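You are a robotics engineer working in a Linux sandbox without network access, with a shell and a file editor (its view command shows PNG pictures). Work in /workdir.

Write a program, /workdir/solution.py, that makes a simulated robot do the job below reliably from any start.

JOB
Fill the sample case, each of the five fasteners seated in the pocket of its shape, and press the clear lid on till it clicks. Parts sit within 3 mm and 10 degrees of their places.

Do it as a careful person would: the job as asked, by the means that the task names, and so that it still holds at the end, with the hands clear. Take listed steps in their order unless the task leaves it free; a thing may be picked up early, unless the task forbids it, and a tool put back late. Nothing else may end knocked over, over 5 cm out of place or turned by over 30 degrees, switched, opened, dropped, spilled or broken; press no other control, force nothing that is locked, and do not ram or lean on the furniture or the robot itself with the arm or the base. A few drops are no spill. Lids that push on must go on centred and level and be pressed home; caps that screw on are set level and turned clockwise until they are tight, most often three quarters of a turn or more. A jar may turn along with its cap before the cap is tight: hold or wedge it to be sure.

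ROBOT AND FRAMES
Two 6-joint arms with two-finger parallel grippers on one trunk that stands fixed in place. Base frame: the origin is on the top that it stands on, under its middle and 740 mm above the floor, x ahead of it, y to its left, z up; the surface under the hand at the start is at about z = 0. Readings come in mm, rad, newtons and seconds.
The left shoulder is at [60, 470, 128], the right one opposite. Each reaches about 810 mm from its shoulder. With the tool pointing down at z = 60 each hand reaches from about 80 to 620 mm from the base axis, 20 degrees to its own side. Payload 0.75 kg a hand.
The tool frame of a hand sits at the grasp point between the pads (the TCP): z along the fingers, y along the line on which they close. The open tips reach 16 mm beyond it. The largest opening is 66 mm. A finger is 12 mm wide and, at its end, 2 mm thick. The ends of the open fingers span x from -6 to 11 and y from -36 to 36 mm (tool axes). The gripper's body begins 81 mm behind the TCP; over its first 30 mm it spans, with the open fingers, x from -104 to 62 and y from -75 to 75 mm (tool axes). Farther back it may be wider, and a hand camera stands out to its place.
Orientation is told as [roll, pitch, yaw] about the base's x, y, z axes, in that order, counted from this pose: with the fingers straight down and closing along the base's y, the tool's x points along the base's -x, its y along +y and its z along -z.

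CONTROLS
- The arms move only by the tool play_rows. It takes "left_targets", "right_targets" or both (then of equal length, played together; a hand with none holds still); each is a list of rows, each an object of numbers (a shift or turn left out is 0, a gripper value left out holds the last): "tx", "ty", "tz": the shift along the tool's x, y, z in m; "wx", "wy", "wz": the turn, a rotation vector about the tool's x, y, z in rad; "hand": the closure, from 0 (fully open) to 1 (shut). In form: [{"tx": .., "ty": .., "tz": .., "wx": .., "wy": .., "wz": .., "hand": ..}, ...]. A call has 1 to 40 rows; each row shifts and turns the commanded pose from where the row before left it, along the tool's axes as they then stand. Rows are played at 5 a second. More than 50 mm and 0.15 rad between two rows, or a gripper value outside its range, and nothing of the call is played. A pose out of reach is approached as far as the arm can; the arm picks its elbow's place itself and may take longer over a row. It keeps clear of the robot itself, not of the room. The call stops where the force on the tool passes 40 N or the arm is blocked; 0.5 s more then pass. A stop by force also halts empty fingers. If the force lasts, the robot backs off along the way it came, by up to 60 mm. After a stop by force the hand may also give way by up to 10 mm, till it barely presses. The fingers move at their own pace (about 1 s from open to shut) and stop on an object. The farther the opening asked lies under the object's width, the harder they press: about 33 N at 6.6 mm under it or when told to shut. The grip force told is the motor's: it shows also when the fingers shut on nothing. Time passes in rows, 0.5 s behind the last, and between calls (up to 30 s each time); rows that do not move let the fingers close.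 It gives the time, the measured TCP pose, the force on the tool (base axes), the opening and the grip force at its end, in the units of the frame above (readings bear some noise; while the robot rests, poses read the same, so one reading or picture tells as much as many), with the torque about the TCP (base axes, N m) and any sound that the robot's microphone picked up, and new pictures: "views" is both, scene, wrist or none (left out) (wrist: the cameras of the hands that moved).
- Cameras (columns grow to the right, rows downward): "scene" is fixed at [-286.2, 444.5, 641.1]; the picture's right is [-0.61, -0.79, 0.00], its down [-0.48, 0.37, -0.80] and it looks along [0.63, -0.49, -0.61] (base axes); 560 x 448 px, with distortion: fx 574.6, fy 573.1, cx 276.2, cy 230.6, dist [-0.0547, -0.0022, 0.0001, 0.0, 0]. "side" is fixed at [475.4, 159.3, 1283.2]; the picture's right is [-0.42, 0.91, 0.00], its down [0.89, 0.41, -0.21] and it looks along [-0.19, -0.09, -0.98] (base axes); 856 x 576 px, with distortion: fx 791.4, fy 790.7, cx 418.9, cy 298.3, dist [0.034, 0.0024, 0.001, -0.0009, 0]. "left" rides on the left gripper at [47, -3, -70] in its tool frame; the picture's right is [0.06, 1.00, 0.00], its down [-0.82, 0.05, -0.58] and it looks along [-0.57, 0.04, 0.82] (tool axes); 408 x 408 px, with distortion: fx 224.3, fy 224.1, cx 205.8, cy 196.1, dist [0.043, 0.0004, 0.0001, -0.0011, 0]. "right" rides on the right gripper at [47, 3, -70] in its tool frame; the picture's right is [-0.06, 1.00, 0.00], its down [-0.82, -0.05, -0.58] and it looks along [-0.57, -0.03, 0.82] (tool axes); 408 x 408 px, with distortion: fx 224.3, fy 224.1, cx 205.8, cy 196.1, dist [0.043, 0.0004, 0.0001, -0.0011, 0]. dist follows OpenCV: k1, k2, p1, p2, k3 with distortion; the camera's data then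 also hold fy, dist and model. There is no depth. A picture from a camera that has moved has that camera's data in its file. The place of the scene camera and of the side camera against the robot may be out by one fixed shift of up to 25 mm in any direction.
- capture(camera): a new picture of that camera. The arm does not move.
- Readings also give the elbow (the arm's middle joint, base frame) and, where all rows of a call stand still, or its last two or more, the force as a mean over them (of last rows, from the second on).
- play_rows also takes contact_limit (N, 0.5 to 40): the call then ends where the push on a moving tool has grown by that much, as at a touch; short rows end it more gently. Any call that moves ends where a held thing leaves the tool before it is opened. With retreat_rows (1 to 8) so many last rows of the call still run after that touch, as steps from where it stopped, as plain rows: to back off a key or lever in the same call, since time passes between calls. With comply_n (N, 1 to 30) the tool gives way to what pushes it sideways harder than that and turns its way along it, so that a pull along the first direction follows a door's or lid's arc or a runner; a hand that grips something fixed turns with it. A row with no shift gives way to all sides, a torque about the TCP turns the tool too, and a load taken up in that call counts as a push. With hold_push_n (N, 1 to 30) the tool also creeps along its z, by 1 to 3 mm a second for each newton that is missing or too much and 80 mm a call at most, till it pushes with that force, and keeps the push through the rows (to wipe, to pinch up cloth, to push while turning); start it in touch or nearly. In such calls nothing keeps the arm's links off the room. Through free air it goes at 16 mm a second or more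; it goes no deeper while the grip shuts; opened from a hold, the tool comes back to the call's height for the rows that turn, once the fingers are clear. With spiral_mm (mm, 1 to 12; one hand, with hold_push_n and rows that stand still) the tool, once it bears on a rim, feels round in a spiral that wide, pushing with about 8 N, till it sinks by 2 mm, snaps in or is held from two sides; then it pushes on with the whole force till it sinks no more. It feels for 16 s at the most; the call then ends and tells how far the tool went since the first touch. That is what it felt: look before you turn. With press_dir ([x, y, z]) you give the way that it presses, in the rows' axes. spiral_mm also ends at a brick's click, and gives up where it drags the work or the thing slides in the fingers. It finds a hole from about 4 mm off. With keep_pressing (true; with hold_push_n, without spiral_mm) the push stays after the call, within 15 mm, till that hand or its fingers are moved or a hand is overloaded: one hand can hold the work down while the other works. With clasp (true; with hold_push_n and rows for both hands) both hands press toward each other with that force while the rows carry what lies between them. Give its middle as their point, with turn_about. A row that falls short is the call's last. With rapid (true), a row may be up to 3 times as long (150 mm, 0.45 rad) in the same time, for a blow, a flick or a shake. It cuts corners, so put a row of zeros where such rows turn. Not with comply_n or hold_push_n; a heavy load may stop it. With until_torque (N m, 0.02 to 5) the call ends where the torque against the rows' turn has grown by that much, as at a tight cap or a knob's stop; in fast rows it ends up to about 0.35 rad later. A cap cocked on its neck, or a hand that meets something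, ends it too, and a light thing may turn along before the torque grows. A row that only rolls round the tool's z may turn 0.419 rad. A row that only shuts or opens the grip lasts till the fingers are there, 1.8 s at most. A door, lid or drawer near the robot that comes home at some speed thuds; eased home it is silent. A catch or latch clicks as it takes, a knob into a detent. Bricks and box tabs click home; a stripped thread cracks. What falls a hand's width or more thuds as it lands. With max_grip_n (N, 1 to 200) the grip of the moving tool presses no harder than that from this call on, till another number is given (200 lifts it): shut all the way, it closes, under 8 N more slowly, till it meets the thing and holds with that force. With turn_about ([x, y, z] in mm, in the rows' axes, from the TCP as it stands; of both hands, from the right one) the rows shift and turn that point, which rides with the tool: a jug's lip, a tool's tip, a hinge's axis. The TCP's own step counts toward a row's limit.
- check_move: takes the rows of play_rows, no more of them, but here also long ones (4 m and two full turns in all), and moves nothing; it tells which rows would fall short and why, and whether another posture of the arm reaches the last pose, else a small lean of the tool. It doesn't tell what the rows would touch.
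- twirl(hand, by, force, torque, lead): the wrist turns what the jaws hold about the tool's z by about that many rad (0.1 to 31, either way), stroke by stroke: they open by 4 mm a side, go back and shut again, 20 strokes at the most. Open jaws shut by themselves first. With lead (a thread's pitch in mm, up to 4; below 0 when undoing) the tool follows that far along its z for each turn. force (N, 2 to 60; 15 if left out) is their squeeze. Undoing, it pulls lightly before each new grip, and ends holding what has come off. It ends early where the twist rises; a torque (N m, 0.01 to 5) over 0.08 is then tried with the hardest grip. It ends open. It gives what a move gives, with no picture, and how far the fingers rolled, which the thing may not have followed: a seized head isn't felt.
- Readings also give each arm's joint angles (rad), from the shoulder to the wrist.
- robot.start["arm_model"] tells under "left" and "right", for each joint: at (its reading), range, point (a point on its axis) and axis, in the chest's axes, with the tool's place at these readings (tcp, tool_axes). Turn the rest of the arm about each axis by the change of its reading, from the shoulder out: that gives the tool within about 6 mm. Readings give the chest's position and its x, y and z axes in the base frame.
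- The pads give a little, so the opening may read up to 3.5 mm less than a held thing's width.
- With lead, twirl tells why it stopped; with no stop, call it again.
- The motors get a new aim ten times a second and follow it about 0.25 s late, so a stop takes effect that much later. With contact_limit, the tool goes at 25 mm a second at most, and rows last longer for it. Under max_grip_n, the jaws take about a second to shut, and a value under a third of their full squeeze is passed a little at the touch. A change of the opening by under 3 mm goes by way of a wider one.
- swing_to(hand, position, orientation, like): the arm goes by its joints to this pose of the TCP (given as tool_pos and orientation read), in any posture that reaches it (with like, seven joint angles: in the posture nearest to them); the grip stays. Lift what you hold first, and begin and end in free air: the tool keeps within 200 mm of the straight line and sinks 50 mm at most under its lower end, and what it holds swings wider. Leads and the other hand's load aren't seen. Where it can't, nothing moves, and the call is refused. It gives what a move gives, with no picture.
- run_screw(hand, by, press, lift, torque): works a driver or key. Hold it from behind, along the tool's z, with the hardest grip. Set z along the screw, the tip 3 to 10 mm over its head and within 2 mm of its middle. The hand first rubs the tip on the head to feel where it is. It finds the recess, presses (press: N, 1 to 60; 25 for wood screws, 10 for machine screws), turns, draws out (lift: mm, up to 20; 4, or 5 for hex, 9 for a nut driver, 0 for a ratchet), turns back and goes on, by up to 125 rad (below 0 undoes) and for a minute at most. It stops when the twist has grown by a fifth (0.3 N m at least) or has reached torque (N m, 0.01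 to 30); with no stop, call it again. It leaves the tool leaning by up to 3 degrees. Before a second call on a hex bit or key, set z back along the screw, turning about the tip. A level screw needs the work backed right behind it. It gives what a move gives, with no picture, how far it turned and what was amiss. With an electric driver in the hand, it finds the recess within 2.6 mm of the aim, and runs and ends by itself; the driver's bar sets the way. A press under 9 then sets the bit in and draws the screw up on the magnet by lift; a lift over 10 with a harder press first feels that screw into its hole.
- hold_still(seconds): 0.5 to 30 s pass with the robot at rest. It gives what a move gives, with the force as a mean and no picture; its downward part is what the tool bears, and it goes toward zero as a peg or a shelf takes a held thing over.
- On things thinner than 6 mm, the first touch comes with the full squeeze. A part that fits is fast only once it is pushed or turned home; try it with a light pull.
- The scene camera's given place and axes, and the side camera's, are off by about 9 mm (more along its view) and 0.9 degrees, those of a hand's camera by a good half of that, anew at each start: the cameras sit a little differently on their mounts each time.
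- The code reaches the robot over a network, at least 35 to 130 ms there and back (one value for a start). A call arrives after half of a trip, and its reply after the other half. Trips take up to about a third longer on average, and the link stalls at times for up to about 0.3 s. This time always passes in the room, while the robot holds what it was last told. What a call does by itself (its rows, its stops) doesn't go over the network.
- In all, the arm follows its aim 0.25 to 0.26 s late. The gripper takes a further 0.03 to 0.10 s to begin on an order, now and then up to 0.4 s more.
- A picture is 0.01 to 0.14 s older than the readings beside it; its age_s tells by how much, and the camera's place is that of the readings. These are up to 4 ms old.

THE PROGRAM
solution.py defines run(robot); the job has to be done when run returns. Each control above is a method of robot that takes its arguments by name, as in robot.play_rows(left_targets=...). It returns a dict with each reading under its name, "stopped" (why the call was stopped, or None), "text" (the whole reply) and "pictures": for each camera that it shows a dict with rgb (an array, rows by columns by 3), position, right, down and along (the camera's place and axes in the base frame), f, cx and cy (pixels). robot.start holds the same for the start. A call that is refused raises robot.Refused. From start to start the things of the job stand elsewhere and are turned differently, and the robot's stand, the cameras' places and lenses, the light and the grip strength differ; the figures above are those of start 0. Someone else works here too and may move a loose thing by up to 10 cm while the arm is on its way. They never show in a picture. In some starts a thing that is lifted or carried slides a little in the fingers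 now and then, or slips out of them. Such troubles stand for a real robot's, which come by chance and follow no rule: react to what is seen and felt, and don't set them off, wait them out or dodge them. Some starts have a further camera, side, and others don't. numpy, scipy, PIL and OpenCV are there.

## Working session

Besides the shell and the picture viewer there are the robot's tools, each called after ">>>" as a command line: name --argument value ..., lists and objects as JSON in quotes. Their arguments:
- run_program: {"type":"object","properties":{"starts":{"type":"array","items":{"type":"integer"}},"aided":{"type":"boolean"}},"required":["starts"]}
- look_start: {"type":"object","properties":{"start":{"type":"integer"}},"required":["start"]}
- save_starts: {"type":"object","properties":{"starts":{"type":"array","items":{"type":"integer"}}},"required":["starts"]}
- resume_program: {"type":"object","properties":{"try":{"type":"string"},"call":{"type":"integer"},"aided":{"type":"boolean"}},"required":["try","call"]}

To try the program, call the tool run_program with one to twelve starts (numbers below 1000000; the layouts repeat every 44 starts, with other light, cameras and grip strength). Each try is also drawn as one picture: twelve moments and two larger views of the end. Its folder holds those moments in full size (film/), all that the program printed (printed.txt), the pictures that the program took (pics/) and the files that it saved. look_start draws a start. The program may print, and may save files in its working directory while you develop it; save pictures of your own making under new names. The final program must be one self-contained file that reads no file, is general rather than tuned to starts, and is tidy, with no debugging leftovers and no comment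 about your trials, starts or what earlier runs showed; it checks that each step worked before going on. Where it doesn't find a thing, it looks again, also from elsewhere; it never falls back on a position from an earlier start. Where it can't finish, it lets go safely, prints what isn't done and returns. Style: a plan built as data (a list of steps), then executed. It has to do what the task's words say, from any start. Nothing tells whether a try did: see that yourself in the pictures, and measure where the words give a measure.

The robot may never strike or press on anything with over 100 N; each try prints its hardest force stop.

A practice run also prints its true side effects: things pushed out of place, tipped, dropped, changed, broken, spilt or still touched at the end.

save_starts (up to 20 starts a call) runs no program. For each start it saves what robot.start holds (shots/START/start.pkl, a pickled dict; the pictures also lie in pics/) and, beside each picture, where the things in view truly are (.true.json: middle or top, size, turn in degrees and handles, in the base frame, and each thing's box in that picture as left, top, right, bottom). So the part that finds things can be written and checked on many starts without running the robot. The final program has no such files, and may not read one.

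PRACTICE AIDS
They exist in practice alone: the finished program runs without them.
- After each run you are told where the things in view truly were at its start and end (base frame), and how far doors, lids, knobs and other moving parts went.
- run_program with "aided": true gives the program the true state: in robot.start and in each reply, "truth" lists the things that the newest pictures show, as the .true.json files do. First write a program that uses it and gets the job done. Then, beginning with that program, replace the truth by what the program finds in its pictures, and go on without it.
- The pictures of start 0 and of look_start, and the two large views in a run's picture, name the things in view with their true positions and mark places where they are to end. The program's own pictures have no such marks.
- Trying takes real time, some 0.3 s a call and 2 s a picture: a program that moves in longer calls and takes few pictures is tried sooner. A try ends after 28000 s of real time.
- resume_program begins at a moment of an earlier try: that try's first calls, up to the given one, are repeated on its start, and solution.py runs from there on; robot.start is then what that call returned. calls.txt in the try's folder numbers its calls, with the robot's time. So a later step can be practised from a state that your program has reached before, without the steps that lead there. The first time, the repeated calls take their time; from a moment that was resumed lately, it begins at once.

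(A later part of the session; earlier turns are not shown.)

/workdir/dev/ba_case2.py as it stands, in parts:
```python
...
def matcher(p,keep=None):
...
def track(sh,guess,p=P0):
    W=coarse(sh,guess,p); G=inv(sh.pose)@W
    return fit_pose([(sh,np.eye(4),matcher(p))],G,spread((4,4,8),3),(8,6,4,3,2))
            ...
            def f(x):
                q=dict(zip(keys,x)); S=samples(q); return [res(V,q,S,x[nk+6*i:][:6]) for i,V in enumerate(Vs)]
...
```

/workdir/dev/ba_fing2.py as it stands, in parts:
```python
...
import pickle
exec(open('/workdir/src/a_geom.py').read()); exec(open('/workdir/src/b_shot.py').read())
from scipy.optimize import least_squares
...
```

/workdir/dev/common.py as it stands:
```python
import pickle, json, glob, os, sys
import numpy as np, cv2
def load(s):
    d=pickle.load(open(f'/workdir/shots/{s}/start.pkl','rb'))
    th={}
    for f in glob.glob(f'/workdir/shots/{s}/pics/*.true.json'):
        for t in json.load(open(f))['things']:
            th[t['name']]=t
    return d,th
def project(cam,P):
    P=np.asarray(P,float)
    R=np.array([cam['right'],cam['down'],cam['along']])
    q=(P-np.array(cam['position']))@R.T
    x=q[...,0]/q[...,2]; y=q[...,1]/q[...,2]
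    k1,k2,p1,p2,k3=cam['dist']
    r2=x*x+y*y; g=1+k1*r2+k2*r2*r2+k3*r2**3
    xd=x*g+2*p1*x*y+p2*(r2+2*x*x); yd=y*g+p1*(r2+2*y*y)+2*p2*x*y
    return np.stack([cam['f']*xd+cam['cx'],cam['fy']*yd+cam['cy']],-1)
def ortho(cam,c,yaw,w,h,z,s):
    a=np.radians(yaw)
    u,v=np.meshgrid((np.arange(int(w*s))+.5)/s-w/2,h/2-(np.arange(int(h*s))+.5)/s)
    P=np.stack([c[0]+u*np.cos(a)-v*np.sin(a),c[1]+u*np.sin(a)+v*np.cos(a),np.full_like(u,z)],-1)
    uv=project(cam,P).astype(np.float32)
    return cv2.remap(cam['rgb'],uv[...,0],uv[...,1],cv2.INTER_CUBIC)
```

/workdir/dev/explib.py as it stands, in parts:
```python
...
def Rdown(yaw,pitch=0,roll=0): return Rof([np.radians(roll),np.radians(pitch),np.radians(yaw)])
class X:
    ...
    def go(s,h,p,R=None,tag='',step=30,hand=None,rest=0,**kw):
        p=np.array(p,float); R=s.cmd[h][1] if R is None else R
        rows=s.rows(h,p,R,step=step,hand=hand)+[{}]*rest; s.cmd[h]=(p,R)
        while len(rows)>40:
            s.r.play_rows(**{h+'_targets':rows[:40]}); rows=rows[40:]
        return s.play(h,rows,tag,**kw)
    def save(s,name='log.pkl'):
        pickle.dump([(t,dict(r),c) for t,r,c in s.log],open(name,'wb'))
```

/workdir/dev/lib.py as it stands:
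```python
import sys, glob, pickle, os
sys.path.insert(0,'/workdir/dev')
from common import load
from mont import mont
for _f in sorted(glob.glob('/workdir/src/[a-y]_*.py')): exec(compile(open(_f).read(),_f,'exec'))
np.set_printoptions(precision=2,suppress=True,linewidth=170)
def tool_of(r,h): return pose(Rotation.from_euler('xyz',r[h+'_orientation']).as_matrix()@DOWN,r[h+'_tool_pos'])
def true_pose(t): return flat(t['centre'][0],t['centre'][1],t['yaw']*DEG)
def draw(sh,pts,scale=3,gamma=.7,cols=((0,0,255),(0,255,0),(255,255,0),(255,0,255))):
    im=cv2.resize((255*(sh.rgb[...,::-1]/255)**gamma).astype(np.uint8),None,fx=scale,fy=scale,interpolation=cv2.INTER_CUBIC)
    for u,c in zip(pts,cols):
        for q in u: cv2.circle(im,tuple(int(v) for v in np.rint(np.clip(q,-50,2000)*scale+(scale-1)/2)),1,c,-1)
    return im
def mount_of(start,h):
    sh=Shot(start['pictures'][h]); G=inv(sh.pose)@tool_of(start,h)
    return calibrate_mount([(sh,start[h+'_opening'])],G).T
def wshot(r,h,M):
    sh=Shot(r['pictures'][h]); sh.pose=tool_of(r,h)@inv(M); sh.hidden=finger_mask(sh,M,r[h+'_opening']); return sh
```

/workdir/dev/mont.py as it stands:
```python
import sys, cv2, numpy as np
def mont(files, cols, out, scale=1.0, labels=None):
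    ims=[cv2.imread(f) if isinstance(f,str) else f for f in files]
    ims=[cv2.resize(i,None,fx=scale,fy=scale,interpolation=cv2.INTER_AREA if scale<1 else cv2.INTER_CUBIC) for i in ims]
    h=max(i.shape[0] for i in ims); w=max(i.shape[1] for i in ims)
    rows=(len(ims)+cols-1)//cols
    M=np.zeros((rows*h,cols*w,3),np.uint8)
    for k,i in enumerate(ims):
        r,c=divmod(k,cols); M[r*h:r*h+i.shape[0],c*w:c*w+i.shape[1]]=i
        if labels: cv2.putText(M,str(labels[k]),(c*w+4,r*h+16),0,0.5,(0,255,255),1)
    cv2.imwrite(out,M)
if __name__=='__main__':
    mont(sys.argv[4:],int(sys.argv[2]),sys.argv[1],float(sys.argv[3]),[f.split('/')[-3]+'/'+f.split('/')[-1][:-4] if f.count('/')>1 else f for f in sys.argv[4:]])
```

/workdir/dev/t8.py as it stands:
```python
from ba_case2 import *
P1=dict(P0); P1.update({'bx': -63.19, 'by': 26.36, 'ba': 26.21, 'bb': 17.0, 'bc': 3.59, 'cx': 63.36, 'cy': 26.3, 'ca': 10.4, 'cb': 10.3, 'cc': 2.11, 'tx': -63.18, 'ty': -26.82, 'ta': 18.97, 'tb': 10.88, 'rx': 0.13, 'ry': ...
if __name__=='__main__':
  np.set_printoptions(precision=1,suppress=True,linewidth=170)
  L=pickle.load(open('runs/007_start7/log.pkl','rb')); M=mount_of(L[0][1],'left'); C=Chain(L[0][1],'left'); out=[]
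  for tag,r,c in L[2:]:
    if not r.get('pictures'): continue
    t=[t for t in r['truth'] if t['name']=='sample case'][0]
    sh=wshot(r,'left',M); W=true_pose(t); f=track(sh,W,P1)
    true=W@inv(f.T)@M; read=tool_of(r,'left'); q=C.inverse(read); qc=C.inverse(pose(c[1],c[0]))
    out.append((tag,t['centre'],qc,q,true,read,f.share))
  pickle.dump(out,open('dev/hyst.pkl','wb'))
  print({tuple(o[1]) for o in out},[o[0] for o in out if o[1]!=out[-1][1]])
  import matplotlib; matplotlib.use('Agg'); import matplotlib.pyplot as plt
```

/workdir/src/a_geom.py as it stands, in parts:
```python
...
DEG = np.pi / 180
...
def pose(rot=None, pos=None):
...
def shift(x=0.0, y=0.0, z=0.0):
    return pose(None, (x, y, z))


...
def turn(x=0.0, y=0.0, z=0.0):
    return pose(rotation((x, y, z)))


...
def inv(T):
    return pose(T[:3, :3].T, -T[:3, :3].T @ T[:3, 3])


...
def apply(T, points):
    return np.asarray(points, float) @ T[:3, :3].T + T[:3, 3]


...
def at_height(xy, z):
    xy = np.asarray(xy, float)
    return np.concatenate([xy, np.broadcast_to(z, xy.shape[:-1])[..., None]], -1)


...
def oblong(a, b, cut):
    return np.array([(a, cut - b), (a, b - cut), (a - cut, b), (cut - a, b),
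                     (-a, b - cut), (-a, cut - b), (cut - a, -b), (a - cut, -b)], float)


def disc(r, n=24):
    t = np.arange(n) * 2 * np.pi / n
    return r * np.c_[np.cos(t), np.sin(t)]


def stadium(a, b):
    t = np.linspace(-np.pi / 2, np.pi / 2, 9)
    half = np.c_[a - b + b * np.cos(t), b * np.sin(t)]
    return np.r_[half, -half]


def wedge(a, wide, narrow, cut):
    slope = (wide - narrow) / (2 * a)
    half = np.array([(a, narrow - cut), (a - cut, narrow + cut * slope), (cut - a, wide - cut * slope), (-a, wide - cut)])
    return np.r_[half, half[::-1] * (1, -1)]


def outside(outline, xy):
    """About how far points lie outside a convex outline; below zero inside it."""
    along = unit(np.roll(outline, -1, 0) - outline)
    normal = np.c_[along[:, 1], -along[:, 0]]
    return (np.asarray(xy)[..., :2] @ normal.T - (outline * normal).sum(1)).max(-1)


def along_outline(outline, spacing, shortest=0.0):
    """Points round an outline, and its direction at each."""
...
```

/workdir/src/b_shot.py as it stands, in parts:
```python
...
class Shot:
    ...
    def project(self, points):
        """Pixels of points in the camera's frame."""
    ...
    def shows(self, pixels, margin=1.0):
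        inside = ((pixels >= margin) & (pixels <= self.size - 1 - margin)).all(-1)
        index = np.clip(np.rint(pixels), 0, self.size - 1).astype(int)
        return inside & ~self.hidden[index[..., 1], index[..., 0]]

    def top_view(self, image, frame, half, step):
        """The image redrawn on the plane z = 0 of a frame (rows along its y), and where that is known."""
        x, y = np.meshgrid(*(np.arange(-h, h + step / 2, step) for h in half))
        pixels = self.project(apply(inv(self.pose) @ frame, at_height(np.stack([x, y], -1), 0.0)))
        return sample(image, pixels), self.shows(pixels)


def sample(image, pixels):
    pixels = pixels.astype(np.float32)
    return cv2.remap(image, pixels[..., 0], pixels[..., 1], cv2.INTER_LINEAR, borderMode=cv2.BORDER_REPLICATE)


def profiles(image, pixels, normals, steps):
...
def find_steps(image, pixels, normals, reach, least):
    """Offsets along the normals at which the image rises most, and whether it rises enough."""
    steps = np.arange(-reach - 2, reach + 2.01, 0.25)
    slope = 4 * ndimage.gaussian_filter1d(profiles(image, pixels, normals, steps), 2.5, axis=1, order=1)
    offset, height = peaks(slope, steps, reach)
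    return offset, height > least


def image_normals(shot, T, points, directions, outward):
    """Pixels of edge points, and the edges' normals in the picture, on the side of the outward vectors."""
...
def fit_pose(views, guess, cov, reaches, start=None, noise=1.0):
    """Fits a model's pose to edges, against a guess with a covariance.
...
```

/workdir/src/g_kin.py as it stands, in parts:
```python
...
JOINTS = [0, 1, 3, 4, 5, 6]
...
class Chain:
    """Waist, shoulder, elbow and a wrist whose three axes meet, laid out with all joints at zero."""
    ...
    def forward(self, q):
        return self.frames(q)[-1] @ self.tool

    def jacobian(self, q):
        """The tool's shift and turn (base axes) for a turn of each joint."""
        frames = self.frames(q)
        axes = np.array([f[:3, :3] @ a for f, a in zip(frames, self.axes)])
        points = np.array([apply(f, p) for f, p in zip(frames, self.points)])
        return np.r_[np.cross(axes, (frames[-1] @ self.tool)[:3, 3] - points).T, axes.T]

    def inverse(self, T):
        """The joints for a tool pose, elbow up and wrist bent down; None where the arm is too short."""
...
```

```bash
cd /workdir; cat > dev/t10.py <<'E'
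from t8 import *
L=pickle.load(open('runs/007_start7/log.pkl','rb')); M=mount_of(L[0][1],'left'); ims=[]
seen=0
for tag,r,c in L[2:]:
    if tag in('j0 -6','j4 2') and r.get('pictures') and len(ims)<2:
        t=[t for t in r['truth'] if t['name']=='sample case'][0]
        sh=wshot(r,'left',M); W=true_pose(t); f=track(sh,W,P1); K={}; P,n,u,ok=matcher(P1,K)(sh,f.T,2)
        print(tag,f.share,f.good,np.sqrt(np.diag(f.cov))/[1,1,1,DEG,DEG,DEG])
        ims.append(draw(sh,[sh.project(apply(f.T,P)),u[ok]],2.3)[:640])
mont(ims,2,'view/c.png')
for tag,r,c in L[2:]:
    if tag[:2]=='j4': print(tag,r['left_joint angles'],r['left_tool_pos'])
E
python3 dev/t10.py
```

```text
j0 -6 0.7536945812807881 153 [0.16 0.19 0.32 0.32 0.25 0.12]
j4 2 0.9615384615384616 175 [0.13 0.13 0.2  0.24 0.18 0.1 ]
j4 2 [1.005, 0.272, 0.0, 1.702, 0.003, 1.201, 0.445] [277.9, 125.8, 83.5]
j4 4 [1.005, 0.272, 0.0, 1.7, 0.002, 1.213, 0.456] [277.3, 127.6, 84.0]
j4 6 [1.005, 0.272, 0.0, 1.7, 0.002, 1.213, 0.456] [277.3, 127.6, 84.2]
j4 5 [1.005, 0.272, 0.0, 1.7, 0.002, 1.213, 0.456] [277.3, 127.5, 84.3]
j4 4 [1.005, 0.272, 0.0, 1.698, 0.002, 1.213, 0.456] [277.5, 127.4, 84.5]
j4 3 [1.005, 0.272, 0.0, 1.698, 0.002, 1.213, 0.456] [277.7, 127.2, 84.5]
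j4 2 [1.005, 0.272, 0.0, 1.698, 0.0, 1.211, 0.45] [278.1, 126.7, 84.9]
j4 1 [1.005, 0.272, 0.0, 1.698, 0.002, 1.206, 0.45] [278.5, 125.9, 85.1]
j4 0 [1.005, 0.272, 0.0, 1.698, 0.002, 1.206, 0.449] [278.5, 125.8, 85.1]
j4 -1 [1.005, 0.272, 0.0, 1.696, 0.0, 1.203, 0.443] [279.1, 125.3, 85.1]
j4 -2 [1.004, 0.272, 0.0, 1.696, 0.002, 1.199, 0.443] [279.5, 124.6, 85.1]
j4 -3 [1.004, 0.271, 0.0, 1.696, 0.002, 1.199, 0.443] [279.6, 124.5, 85.3]
j4 -4 [1.004, 0.271, 0.0, 1.696, 0.002, 1.199, 0.438] [279.9, 124.5, 85.4]
j4 -5 [1.004, 0.271, 0.0, 1.696, 0.003, 1.192, 0.438] [279.9, 123.2, 85.5]
j4 -6 [1.004, 0.271, 0.0, 1.696, 0.002, 1.192, 0.435] [280.2, 123.2, 85.6]
j4 -5 [1.004, 0.271, 0.0, 1.696, 0.0, 1.19, 0.436] [280.9, 123.2, 85.8]
j4 -4 [1.005, 0.271, 0.0, 1.696, 0.0, 1.19, 0.436] [280.8, 123.0, 85.8]
j4 -3 [1.005, 0.271, 0.0, 1.696, 0.002, 1.19, 0.436] [280.6, 122.9, 85.8]
j4 -2 [1.005, 0.271, 0.0, 1.696, 0.002, 1.19, 0.436] [280.6, 123.0, 85.8]
j4 -1 [1.005, 0.271, 0.0, 1.696, -0.002, 1.194, 0.447] [280.7, 123.7, 85.9]
j4 0 [1.005, 0.271, 0.0, 1.696, -0.002, 1.196, 0.449] [280.2, 124.1, 85.9]
j4 1 [1.005, 0.271, 0.0, 1.696, -0.002, 1.204, 0.449] [279.2, 125.5, 86.1]
j4 2 [1.005, 0.271, 0.0, 1.696, 0.0, 1.204, 0.449] [279.2, 125.3, 86.1]
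j4 3 [1.005, 0.271, 0.0, 1.696, 0.0, 1.204, 0.449] [279.1, 125.4, 86.1]
j4 4 [1.005, 0.269, 0.0, 1.696, 0.0, 1.215, 0.452] [278.0, 127.0, 86.1]
j4 5 [1.005, 0.269, 0.0, 1.696, 0.0, 1.215, 0.452] [278.1, 127.0, 86.2]
j4 6 [1.005, 0.269, 0.0, 1.696, 0.0, 1.215, 0.454] [278.1, 126.9, 86.2]
j4 0 [1.005, 0.269, 0.0, 1.696, 0.002, 1.206, 0.447] [278.6, 125.5, 86.3]
```

View /workdir/view/c.png

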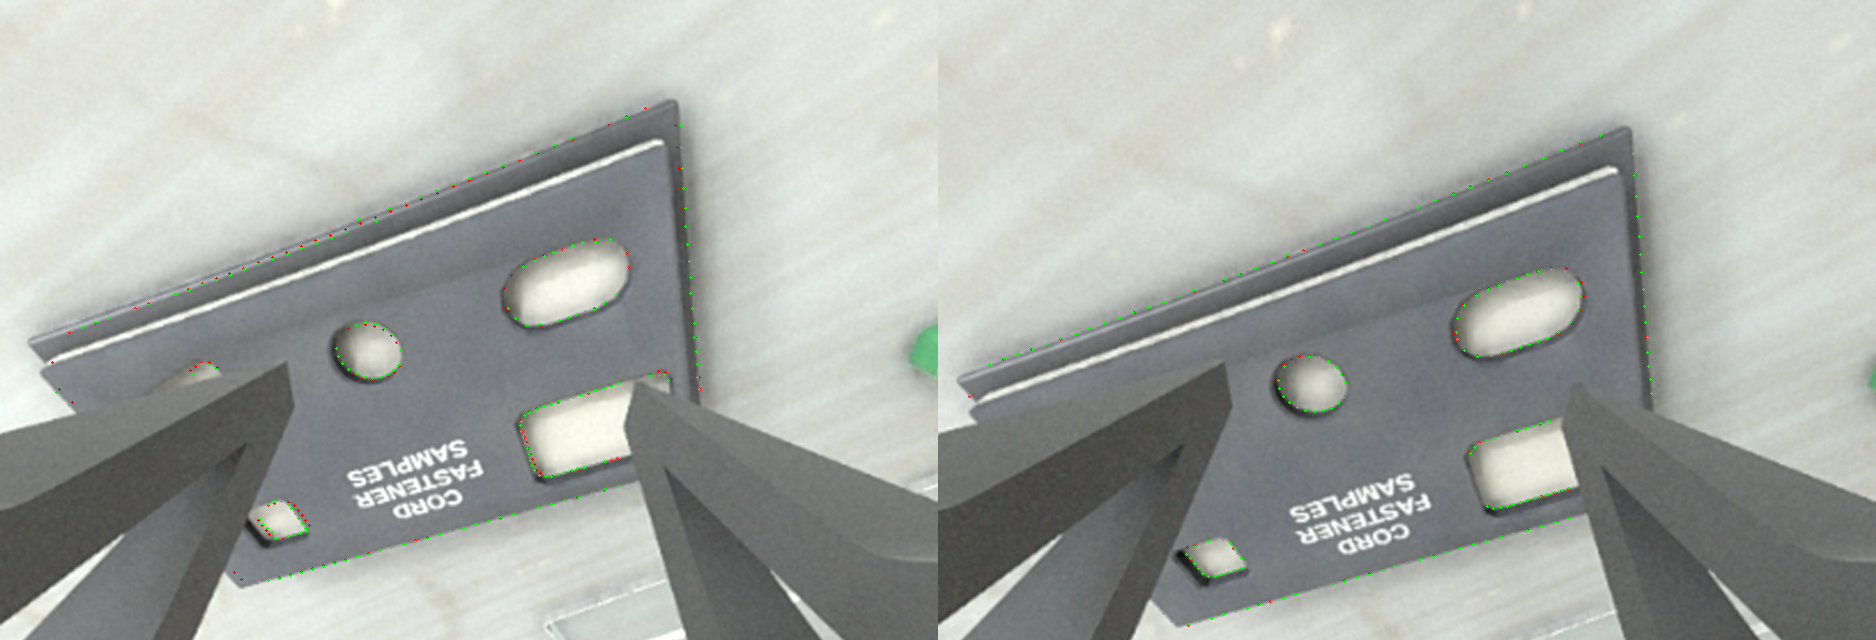

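```bash
cd /workdir; cat > dev/t11.py <<'E'
from lib import *
L=pickle.load(open('runs/007_start7/log.pkl','rb')); C=Chain(L[0][1],'left')
def f(v,w=6,p=2): return ' '.join(f'{x:{w}.{p}f}' for x in v)
rows=[]
for tag,r,c in L[3:]:
    q=np.array(r['left_joint angles'])[JOINTS]; qc=C.inverse(pose(c[1],c[0])); J=C.jacobian(q); J[:3]/=1000
    tau=-J.T@np.r_[r['left_ft_force'],r['left_wrist_torque']]
    rows.append((tag,qc,q,tau))
q0=rows[0][1]
for js,pre in (((0,1),'j0'),((2,3),'j2'),((4,5),'j4')):
    for j in js:
        R=[r for r in rows if r[0][:2]==pre]
        e=np.array([r[1][j]-r[2][j] for r in R]); t=np.array([r[3][j] for r in R]); k=np.polyfit(e,t,1)
        print('joint',j,'k',k,'res',np.std(t-np.polyval(k,e)).round(3))
        print(' cmd',f([(r[1][j]-q0[j])*1e3 for r in R],4,0)); print(' q  ',f([(r[2][j]-q0[j])*1e3 for r in R],4,0)); print(' tau',f(t*100,4,0))
E
python3 dev/t11.py
```

```text
joint 0 k [ 7.64 -0.  ] res 0.214
 cmd    4    8   12   10    8    6    4    2    0   -2   -4   -6   -8  -10  -12  -10   -8   -6   -4   -2    0    2    4    6    8   10   12    0
 q      4    6    9    9    9    9    9    4    4    2   -1   -3   -6   -8   -8   -8   -8   -8   -8   -5   -1    1    1    2    6    8    9    1
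 tau  -17   11   -1  -11    8  -15   30    0    4  -32    2  -27  -18   14   15  -13    2   46   -5  -18   30    9   37   21   10  -37  -38  -22
joint 1 k [61.35  0.68] res 0.384
 cmd   10   20   30   25   20   15   10    5   -0   -5  -10  -15  -20  -25  -30  -25  -20  -15  -10   -5   -0    5   10   15   20   25   30   -0
 q     12   19   31   31   31   31   31   31   30   26   19   12    9    4   -3   -3   -3   -3   -3   -3    7    7   14   16   25   30   37   31
 tau  122  129  113   43  -61  -87  -67  -38 -163 -134 -115  -43 -121  -95  -96 -108  -62  -15   15   61  -22   38   76   52  -20   36  -17  -57
joint 2 k [177.02   1.59] res 1.027
 cmd    8   16   24   20   16   12    8    4    0   -4   -8  -12  -16  -20  -24  -20  -16  -12   -8   -4    0    4    8   12   16   20   24    0
 q      6   10   20   24   24   24   20   15   10   -1   -1   -6   -8  -11  -14  -14  -14  -11   -4    1   10   10   10   15   15   19   24   13
 tau  225  204  240  222   -3   38  -29  -84  -77 -151  -53 -145 -115 -117  -78  154  199  168  165  179  189   95   85  207  128   82  220 -147
joint 3 k [12.47 -0.05] res 0.12
 cmd    8   16   24   20   16   12    8    4    0   -4   -8  -12  -16  -20  -24  -20  -16  -12   -8   -4    0    4    8   12   16   20   24    0
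 q      5   12   17   19   17    8    7    7    0    0   -9   -9  -18  -18  -26  -25  -23  -18  -11  -11   -4   -2    5    5   10   17   22    3
 tau  -10    9    2  -12  -35  -25  -15   -7   -6    6    2    2  -18  -10    2   -1   21   17   12    7  -13   -5   -4   16   -4    2   15    1
joint 4 k [76.06  0.29] res 0.331
 cmd    6   12   18   15   12    9    6    3   -0   -3   -6   -9  -12  -15  -18  -15  -12   -9   -6   -3   -0    3    6    9   12   15   18   -0
 q      1   13   13   13   13   13   11    6    6    3   -1   -1   -1   -8   -8  -10  -10  -10  -10   -6   -4    4    4    4   15   15   15    6
 tau  103  -15   67   29  -15  -24   -3   31  -37   -5  -18    4  -67   -2   -8   43   79   47  101   24   74    3   90   81  -66  -20   36  -48
joint 5 k [1.45 0.  ] res 0.025
 cmd    4    8   12   10    8    6    4    2    0   -2   -4   -6   -8  -10  -12  -10   -8   -6   -4   -2    0    2    4    6    8   10   12    0
 q      2   13   13   13   13   13    7    7    6   -0   -0   -0   -5   -5   -8   -7   -7   -7   -7    4    6    6    6    6    9    9   11    4
 tau    0    2   -3   -6   -2    2    2    1    3   -0    2    1   -4    3   -3   -1   -1    6    3    0   -4    2   -2   -0    1    1    2   -2
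```

```bash
cd /workdir; cat > dev/e4.py <<'E'
def run(robot):
    x=X(robot)
    T={t['name']:t for t in robot.start['truth']}
    x.go('right',[250,-330,230],Rdown(0),'park')
    c=np.array(T['sample case']['centre']); c[2]=21
    rng=np.random.default_rng(1)
    for h,N in (('left',44),('right',12)):
        C=Chain(robot.start,h); poses=[]
        while len(poses)<N:
            a=rng.uniform(-np.pi,np.pi); d=rng.uniform(0,230); z=rng.uniform(165,260)
            cam=c+[d*np.cos(a),d*np.sin(a),z-21]
            yaw=np.degrees(a)+180+rng.uniform(-15,15)
            want=np.degrees(np.arctan2(d,z-21)); pitch=np.clip(17-want+rng.uniform(-5,5),-28,20)
            R=Rdown(yaw,pitch); p=cam-R@np.array([47,-3,-70.])
            q=C.inverse(pose(R,p))
            if q is None or abs(q[5])>2.6 or q[4]<.7 or q[4]>2 or q[2]<.5 or q[2]>2.4 or p[0]>430 or np.hypot(p[0],p[1])<210 or p[2]<105: continue
            poses.append((q[5],q,p,R))
        poses.sort(key=lambda v:v[0])
        for i,(_,q,p,R) in enumerate(poses):
            q0=C.inverse(pose(x.cmd[h][1],x.cmd[h][0]))
            if abs(q[5]-q0[5])>1.5:
                Tm=C.forward((q+q0)/2); x.go(h,Tm[:3,3]+[0,0,20],Tm[:3,:3],'mid')
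            r=x.go(h,p,R,f'{h} v{i}',views='wrist',rest=2)
            for t in r['truth']:
                if t['name']=='sample case' and np.hypot(*(np.array(t['centre'])-c)[:2])>3: print('case moved',t['centre'])
        if h=='left':
            q0=C.inverse(pose(x.cmd[h][1],x.cmd[h][0])); q0[5]=0; Tm=C.forward(q0); x.go(h,Tm[:3,3],Tm[:3,:3],'mid')
            x.go(h,[330,400,230],Rdown(0),'park')
    x.save()
E
cat src/a_geom.py src/g_kin.py dev/explib.py dev/e4.py > solution.py
cat > src/d_case.py <<'E'
# ---------------------------------------------------------------- the sample case (origin: middle of its underside)

PLATE_TOP, POCKET_FLOOR, CASE_TOP = 10.0, 16.0, 21.0
PLATE = oblong(100.0, 58.8, 2.0)
BLOCK = oblong(94.5, 52.7, 2.0)
POCKETS = {
    "buckle": ((-63.2, 26.5), oblong(26.1, 17.0, 3.6)),
    "cube": ((63.2, 26.5), oblong(10.4, 10.4, 2.1)),
    "two-hole": ((-63.2, -26.6), stadium(19.0, 10.9)),
    "ball": ((0.0, -26.6), disc(10.5)),
    "wheel": ((63.2, -26.6), wedge(18.0, 15.8, 7.15, 2.3)),
}
PRINT_MIDDLE, PRINT_HALF = (3.0, 26.0), (27.0, 16.0)


def case_edges(eye, pockets, rim=True):
    """The case's edges that show from the eye: points, directions, and vectors to their brighter side."""
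    edges = []

    def add(xy, along, z, bright, keep):
        edges.append([v[keep] for v in (at_height(xy, z), at_height(along, 0.0), np.broadcast_to(bright, (len(xy), 3)))])

    def sighted(xy, z, level):
        return eye[:2] + (xy - eye[:2]) * (level - eye[2]) / (z - eye[2])

    for name in pockets:
        outline = POCKETS[name][1] + POCKETS[name][0]
        xy, along = along_outline(outline, 2.0)
        inward = at_height(along[:, ::-1] * (-1, 1), 0.0)
        wall_shows = ((eye[:2] - xy) * inward[:, :2]).sum(1) > 0
        add(xy, along, POCKET_FLOOR, inward, wall_shows & (outside(outline, sighted(xy, POCKET_FLOOR, CASE_TOP)) < -0.3))
        add(xy, along, CASE_TOP, inward, ~wall_shows & (outside(outline, sighted(xy, CASE_TOP, POCKET_FLOOR)) < -0.3))
    if rim:
        xy, along = along_outline(BLOCK, 4.0, 5.0)
        out = at_height(along[:, ::-1] * (1, -1), 0.0)
        facing = ((eye[:2] - xy) * out[:, :2]).sum(1) / (eye[2] - POCKET_FLOOR)
        add(xy, along, CASE_TOP, out, (facing < 0) & (outside(PLATE, sighted(xy, CASE_TOP, PLATE_TOP)) > 1.0))
        add(xy, along, POCKET_FLOOR, (0, 0, -1), facing > 0.3)
        add(xy, along, PLATE_TOP, (0, 0, 1), facing > 0.3)
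        xy, along = along_outline(PLATE, 4.0, 5.0)
        out = at_height(along[:, ::-1] * (1, -1), 0.0)
        facing = ((eye[:2] - xy) * out[:, :2]).sum(1) > 0
        add(xy, along, 0.5, out, facing)
        add(xy, along, PLATE_TOP - 0.5, out, ~facing & (outside(BLOCK, sighted(xy, PLATE_TOP, CASE_TOP)) > 1.0))
    return [np.concatenate(v) for v in zip(*edges)] if edges else [np.zeros((0, 3))] * 3


def case_matcher(pockets, rim=True, covered=None):
    """Matches the case's edges; covered marks pixels where other things are in the way."""

    def match(shot, T, reach):
        points, directions, bright = case_edges(inv(T)[:3, 3], pockets, rim)
        pixels, normals = image_normals(shot, T, points, directions, bright)
        seen = shot.shows(pixels + reach * normals, 2) & shot.shows(pixels - reach * normals, 2)
        if covered is not None:
            index = np.clip(np.rint(pixels), 0, shot.size - 1).astype(int)
            seen &= ~covered[index[:, 1], index[:, 0]]
        points, pixels, normals = points[seen], pixels[seen], normals[seen]
        offset, ok = find_steps(shot.grey, pixels, normals, reach, 4.0)
        return points, normals, pixels + offset[:, None] * normals, ok

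    return match


def brightness(shot):
    """From -1 for things as dark as the case to +1 for the table and the fasteners."""
    value = shot.rgb.max(2)
    level = np.percentile(value[~shot.hidden], 80)
    return np.tanh((np.log(value + 1) - np.log(0.6 * level)) / 0.15).astype(np.float32)


def search_case(shot, around, half, yaws, step=2.0):
    """The pose on the table near a given one that looks most like the case, and its score up to 1."""
    x, y = np.meshgrid(np.arange(-112, 112.1, step), np.arange(-72, 72.1, step))
    xy = np.stack([x, y], -1)
    pattern = np.where(outside(BLOCK, xy) < 0, -1.0, np.where(outside(PLATE, xy) > 3, 1.0, 0.0))
    pattern[(np.abs(xy - PRINT_MIDDLE) < PRINT_HALF).all(-1)] = 0
    for middle, outline in POCKETS.values():
        pattern[outside(outline + middle, xy) < 0] = 3.0
    pattern = pattern.astype(np.float32)
    image, best = brightness(shot), (-np.inf, None)
    half = np.ceil(np.divide(half, step)) * step
    for yaw in yaws:
        frame = around @ turn(z=yaw)
        view, known = shot.top_view(image, frame @ shift(z=CASE_TOP - 1), half + (112, 72), step)
        score = cv2.matchTemplate(view * known, pattern, cv2.TM_CCORR) / np.abs(pattern).sum()
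        row, column = np.unravel_index(score.argmax(), score.shape)
        if score.max() > best[0]:
            best = score.max(), frame @ shift(column * step - half[0], row * step - half[1])
    return best[1], best[0]


def fit_case(shot, guess, cov, pockets, covered=None, reaches=(8, 6, 4, 3, 2)):
    """Fits the case's pose in the camera's frame: once on all edges, once led by the pockets alone."""
    everything = [(shot, np.eye(4), case_matcher(pockets, True, covered))]
    fits = [fit_pose(everything, guess, cov, reaches)]
    if pockets:
        led = fit_pose([(shot, np.eye(4), case_matcher(pockets, False, covered))], guess, cov, reaches[:-1])
        fits.append(fit_pose(everything, guess, cov, (4, 3, 2), led.T))
    return max(fits, key=lambda fit: fit.good)


E
python3 - <<'E'
import re
s=open('/workdir/src/b_shot.py').read()
s=s.replace("""def sample(image, pixels):
    pixels = pixels.astype(np.float32)
""","""def sample(image, pixels):
    if pixels.size == 0:
        return np.zeros(pixels.shape[:-1] + image.shape[2:], np.float32)
    pixels = pixels.astype(np.float32)
""")
open('/workdir/src/b_shot.py','w').write(s)
E
```

```text
(no output)
```

>>> run_program --starts '[28,33]' --aided true

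```text
start 28: the program ran to its end; ended at 109 s after 61 calls; force stops 0; side effects: none; picture: runs/008_start28/film.png
truly, at the start (base frame, mm): sample case middle [321.0, 113.0, 11.0], turned -89.0 degrees; two-hole stopper middle [270.0, -30.0, 7.0], turned -1.0 degrees; ball stopper middle [427.0, 96.0, 11.0], turned -176.0 degrees; wheel stopper middle [461.0, -19.0, 7.0], turned 1.0 degrees; strap buckle middle [181.0, 146.0, 7.0], turned -126.0 degrees; cube stopper middle [288.0, 425.0, 11.0], turned -17.0 degrees; case lid middle [496.0, 257.0, 25.0], turned -90.0 degrees; dispenser foot middle [325.0, -480.0, 49.0], turned -90.0 degrees; leaflet middle [604.0, -480.0, 133.0], turned -90.0 degrees; spool middle [305.0, -650.0, 29.0], turned -90.0 degrees; scrap tray middle [335.0, -280.0, 13.0], turned -90.0 degrees; empty spool middle [415.0, -720.0, 29.0], turned -90.0 degrees; stock carton middle [645.0, 420.0, 60.0], turned -88.0 degrees; stock carton middle [655.0, 150.0, 50.0], turned -93.0 degrees
truly, at the end (base frame, mm): sample case middle [321.0, 113.0, 11.0], turned -89.0 degrees; two-hole stopper middle [270.0, -30.0, 7.0], turned -1.0 degrees; ball stopper middle [427.0, 96.0, 11.0], turned -176.0 degrees; wheel stopper middle [461.0, -19.0, 7.0], turned 1.0 degrees; strap buckle middle [181.0, 146.0, 7.0], turned -126.0 degrees; cube stopper middle [288.0, 425.0, 11.0], turned -17.0 degrees; case lid middle [496.0, 257.0, 25.0], turned -90.0 degrees; stock carton middle [645.0, 420.0, 60.0], turned -88.0 degrees; scrap tray middle [335.0, -280.0, 13.0], turned -90.0 degrees; stock carton middle [655.0, 150.0, 50.0], turned -93.0 degrees
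6.0 p=[289.7  96.9 130.9] e=[ 0.7 -2.5 -6.2] er=[ 1.09 -0.2  -0.07] F=[3.3, -8.1, 2.2] op=66.0 ff=0.0 stop=None
left v41       t=77.3 p=[295.3  44.6 138.2] e=[ 0.1 -0.3 -1.4] er=[ 0.4  -0.27  0.17] F=[-4.8, 13.3, -2.6] op=66.0 ff=0.0 stop=None
left v42       t=79.1 p=[280.9  56.7 139. ] e=[ -0.6  -1.3 -10.1] er=[ 1.37  0.33 -0.15] F=[4.8, -9.4, 0.1] op=66.0 ff=0.1 stop=None
left v43       t=80.9 p=[312.2 126.1 105.3] e=[-1.2  1.3 -5.3] er=[ 0.93  0.23 -0.11] F=[4.4, -5.0, -1.1] op=66.0 ff=0.0 stop=None
mid            t=85.3 p=[312.3 125.7 105.8] e=[-1.1  0.9 -4.8] er=[0.96 0.39 0.13] F=[2.9, -4.2, 0.3] op=66.0 ff=0.0 stop=None
park           t=88.1 p=[330.  401.4 224.8] e=[ 0.   1.4 -5.2] er=[-0.23  0.92 -0.11] F=[0.1, 0.3, -4.5] op=66.0 ff=0.0 stop=None
mid            t=90.3 p=[ 343.9 -142.   249.4] e=[-0.2 -3.5 -1.8] er=[-0.98 -0.4  -0.35] F=[-6.3, -5.7, -4.7] op=66.0 ff=0.1 stop=None
right v0       t=92.9 p=[369.7  40.6 138.4] e=[ 2.6 -1.9 -7.6] er=[-1.15 -0.35 -0.24] F=[-9.9, -12.1, -3.3] op=66.0 ff=0.0 stop=None
right v1       t=94.2 p=[342.6  23.4 120.5] e=[  1.8  -0.5 -17.4] er=[-1.87  0.5   0.42] F=[9.0, 11.3, 1.7] op=66.0 ff=0.0 stop=None
right v2       t=95.6 p=[362.4   6.6 149. ] e=[  1.1  -0.7 -20.6] er=[-2.13  0.52  0.47] F=[-0.5, 0.0, -4.1] op=66.0 ff=0.0 stop=None
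right v3       t=97.0 p=[321.8  28.1 196.9] e=[-1.3  1.2 -5.7] er=[-0.93 -0.45  0.2 ] F=[-8.5, -12.0, -4.5] op=66.0 ff=0.1 stop=None
right v4       t=98.6 p=[351.8 -19.4 159. ] e=[  2.6   0.4 -15.2] er=[-1.89  0.12  0.07] F=[8.4, 9.6, 1.2] op=66.0 ff=0.1 stop=None
right v5       t=100.1 p=[289.7   9.  171.3] e=[ -0.1  -1.3 -19.1] er=[-2.21  0.25  0.14] F=[0.4, 2.3, -3.7] op=66.0 ff=0.0 stop=None
right v6       t=101.3 p=[296.   16.1 162.5] e=[-0.9 -3.5 -5.8] er=[-1.17 -0.15 -0.  ] F=[-3.1, -5.2, -1.3] op=66.0 ff=0.0 stop=None
right v7       t=102.9 p=[267.9 -33.1 181. ] e=[  2.3   0.4 -13.3] er=[-1.71 -0.11  0.06] F=[5.0, 8.1, 1.0] op=66.0 ff=0.1 stop=None
right v8       t=104.7 p=[307.6  40.  155.7] e=[ 1.6 -2.7 -7.1] er=[-1.1  -0.65  0.16] F=[-5.9, -10.2, -2.9] op=66.0 ff=0.1 stop=None
right v9       t=106.2 p=[242.8  -1.4 127.5] e=[  1.7  -2.  -12.7] er=[-1.9  -0.17  0.28] F=[3.3, 9.6, 0.0] op=66.0 ff=0.2 stop=None
right v10      t=107.8 p=[282.5  71.2 157.9] e=[ 1.4 -4.2 -6.2] er=[-1.15 -0.49  0.15] F=[-4.7, -12.9, -3.9] op=66.0 ff=0.0 stop=None
right v11      t=109.3 p=[284.6  55.5 156.1] e=[-0.1 -1.3 -6.4] er=[-1.05 -0.56  0.29] F=[-4.7, -12.1, -3.6] op=66.0 ff=0.1 stop=None

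start 33: the program ran to its end; ended at 110 s after 61 calls; force stops 0; side effects: none; picture: runs/008_start33/film.png
truly, at the start (base frame, mm): sample case middle [293.0, 132.0, 11.0], turned -87.0 degrees; two-hole stopper middle [126.0, 66.0, 7.0], turned -129.0 degrees; ball stopper middle [148.0, 246.0, 11.0], turned 69.0 degrees; wheel stopper middle [206.0, 315.0, 7.0], turned 176.0 degrees; strap buckle middle [477.0, 31.0, 7.0], turned 153.0 degrees; cube stopper middle [398.0, 69.0, 11.0], turned -163.0 degrees; case lid middle [450.0, 364.0, 25.0], turned 119.0 degrees; dispenser foot middle [325.0, -480.0, 49.0], turned -90.0 degrees; leaflet middle [604.0, -480.0, 133.0], turned -90.0 degrees; spool middle [305.0, -650.0, 29.0], turned -90.0 degrees; scrap tray middle [335.0, -280.0, 13.0], turned -90.0 degrees; empty spool middle [415.0, -720.0, 29.0], turned -90.0 degrees; stock carton middle [645.0, 420.0, 60.0], turned -88.0 degrees
truly, at the end (base frame, mm): sample case middle [293.0, 132.0, 11.0], turned -87.0 degrees; two-hole stopper middle [126.0, 66.0, 7.0], turned -129.0 degrees; ball stopper middle [148.0, 246.0, 11.0], turned 69.0 degrees; wheel stopper middle [206.0, 315.0, 7.0], turned 176.0 degrees; strap buckle middle [477.0, 31.0, 7.0], turned 153.0 degrees; cube stopper middle [398.0, 69.0, 11.0], turned -163.0 degrees; case lid middle [450.0, 364.0, 25.0], turned 119.0 degrees; stock carton middle [645.0, 420.0, 60.0], turned -88.0 degrees; scrap tray middle [335.0, -280.0, 13.0], turned -90.0 degrees; stock carton middle [655.0, 150.0, 50.0], turned -93.0 degrees
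7.0 p=[263.1  89.9 185.6] e=[ 2.6  1.8 -1.6] er=[ 0.79 -0.41  0.06] F=[-3.8, 8.7, -4.1] op=65.9 ff=0.0 stop=None
left v41       t=78.5 p=[260.1 116.7 130.2] e=[-0.9 -1.7 -6.9] er=[ 1.25  0.16 -0.28] F=[5.1, -9.5, -0.4] op=65.9 ff=0.1 stop=None
left v42       t=79.8 p=[267.2  63.7 137.8] e=[ 0.  -0.2 -1.8] er=[0.31 0.11 0.12] F=[-4.8, 11.3, -3.1] op=65.9 ff=0.0 stop=None
left v43       t=81.4 p=[210.9  13.4 136.7] e=[-0.6  1.  -3.2] er=[ 0.48 -0.13 -0.18] F=[-2.5, 14.6, -2.3] op=65.9 ff=0.2 stop=None
mid            t=85.5 p=[211.3  12.1 137.5] e=[-0.3 -0.3 -2.5] er=[ 0.83 -0.3   0.06] F=[-3.9, 12.3, -2.9] op=65.9 ff=0.0 stop=None
park           t=88.8 p=[331.5 399.8 226.4] e=[ 1.5 -0.2 -3.6] er=[ 0.34  0.8  -0.12] F=[2.8, -0.5, -2.2] op=65.9 ff=0.1 stop=None
mid            t=91.0 p=[ 335.3 -134.9  246.6] e=[ 0.2 -4.7 -3.6] er=[-0.95 -0.34 -0.6 ] F=[-6.0, -6.3, -5.0] op=65.9 ff=0.0 stop=None
right v0       t=93.6 p=[342.1  59.2 141.2] e=[ 3.  -2.3 -4.8] er=[-1.23 -0.45 -0.03] F=[-2.7, -4.3, -0.2] op=65.9 ff=0.0 stop=None
right v1       t=95.0 p=[314.4  42.9 121.1] e=[  1.6  -0.  -16.8] er=[-1.73  0.42  0.37] F=[8.5, 12.3, -0.1] op=65.9 ff=0.0 stop=None
right v2       t=96.4 p=[332.   25.2 146.6] e=[ -1.3  -1.1 -23. ] er=[-2.46  0.4   0.44] F=[2.7, 3.3, -4.3] op=65.9 ff=0.1 stop=None
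right v3       t=97.8 p=[293.7  46.6 196.2] e=[-1.4  0.7 -6.4] er=[-1.   -0.24  0.32] F=[-8.1, -14.0, -5.8] op=65.9 ff=0.2 stop=None
right v4       t=99.3 p=[264.8  29.7 174.1] e=[  3.    0.4 -16.3] er=[-1.97 -0.11  0.19] F=[6.2, 12.5, 1.9] op=65.9 ff=0.1 stop=None
right v5       t=100.5 p=[269.6  35.3 160.9] e=[ 0.7 -3.3 -7.4] er=[-1.1  -0.41  0.1 ] F=[-3.2, -7.7, -1.0] op=65.9 ff=0.0 stop=None
right v6       t=102.1 p=[239.8 -13.3 181.2] e=[  2.2   1.2 -13.1] er=[-1.6  -0.17  0.32] F=[4.4, 9.4, 0.6] op=65.9 ff=0.1 stop=None
right v7       t=103.9 p=[280.4  59.  156.8] e=[ 2.4 -2.7 -6. ] er=[-0.88 -0.19  0.03] F=[-4.0, -12.3, -4.0] op=65.9 ff=0.2 stop=None
right v8       t=105.5 p=[215.1  17.3 123.9] e=[  2.   -2.3 -16.3] er=[-1.88 -0.12  0.31] F=[3.8, 10.7, -0.6] op=65.9 ff=0.1 stop=None
right v9       t=107.1 p=[247.1  18.7 192.1] e=[-2.4 -3.9 -5.9] er=[-0.8  -0.57  0.24] F=[-3.4, -8.8, -2.7] op=65.9 ff=0.0 stop=None
right v10      t=108.7 p=[253.2  92.3 157.5] e=[ 0.1 -2.1 -6.6] er=[-0.95 -0.53 -0.05] F=[-4.3, -14.8, -3.6] op=65.9 ff=0.1 stop=None
right v11      t=110.1 p=[256.3  76.2 153.5] e=[-0.4  0.4 -9. ] er=[-0.95 -0.69  0.28] F=[2.5, 8.7, 3.1] op=65.9 ff=0.0 stop=None
```

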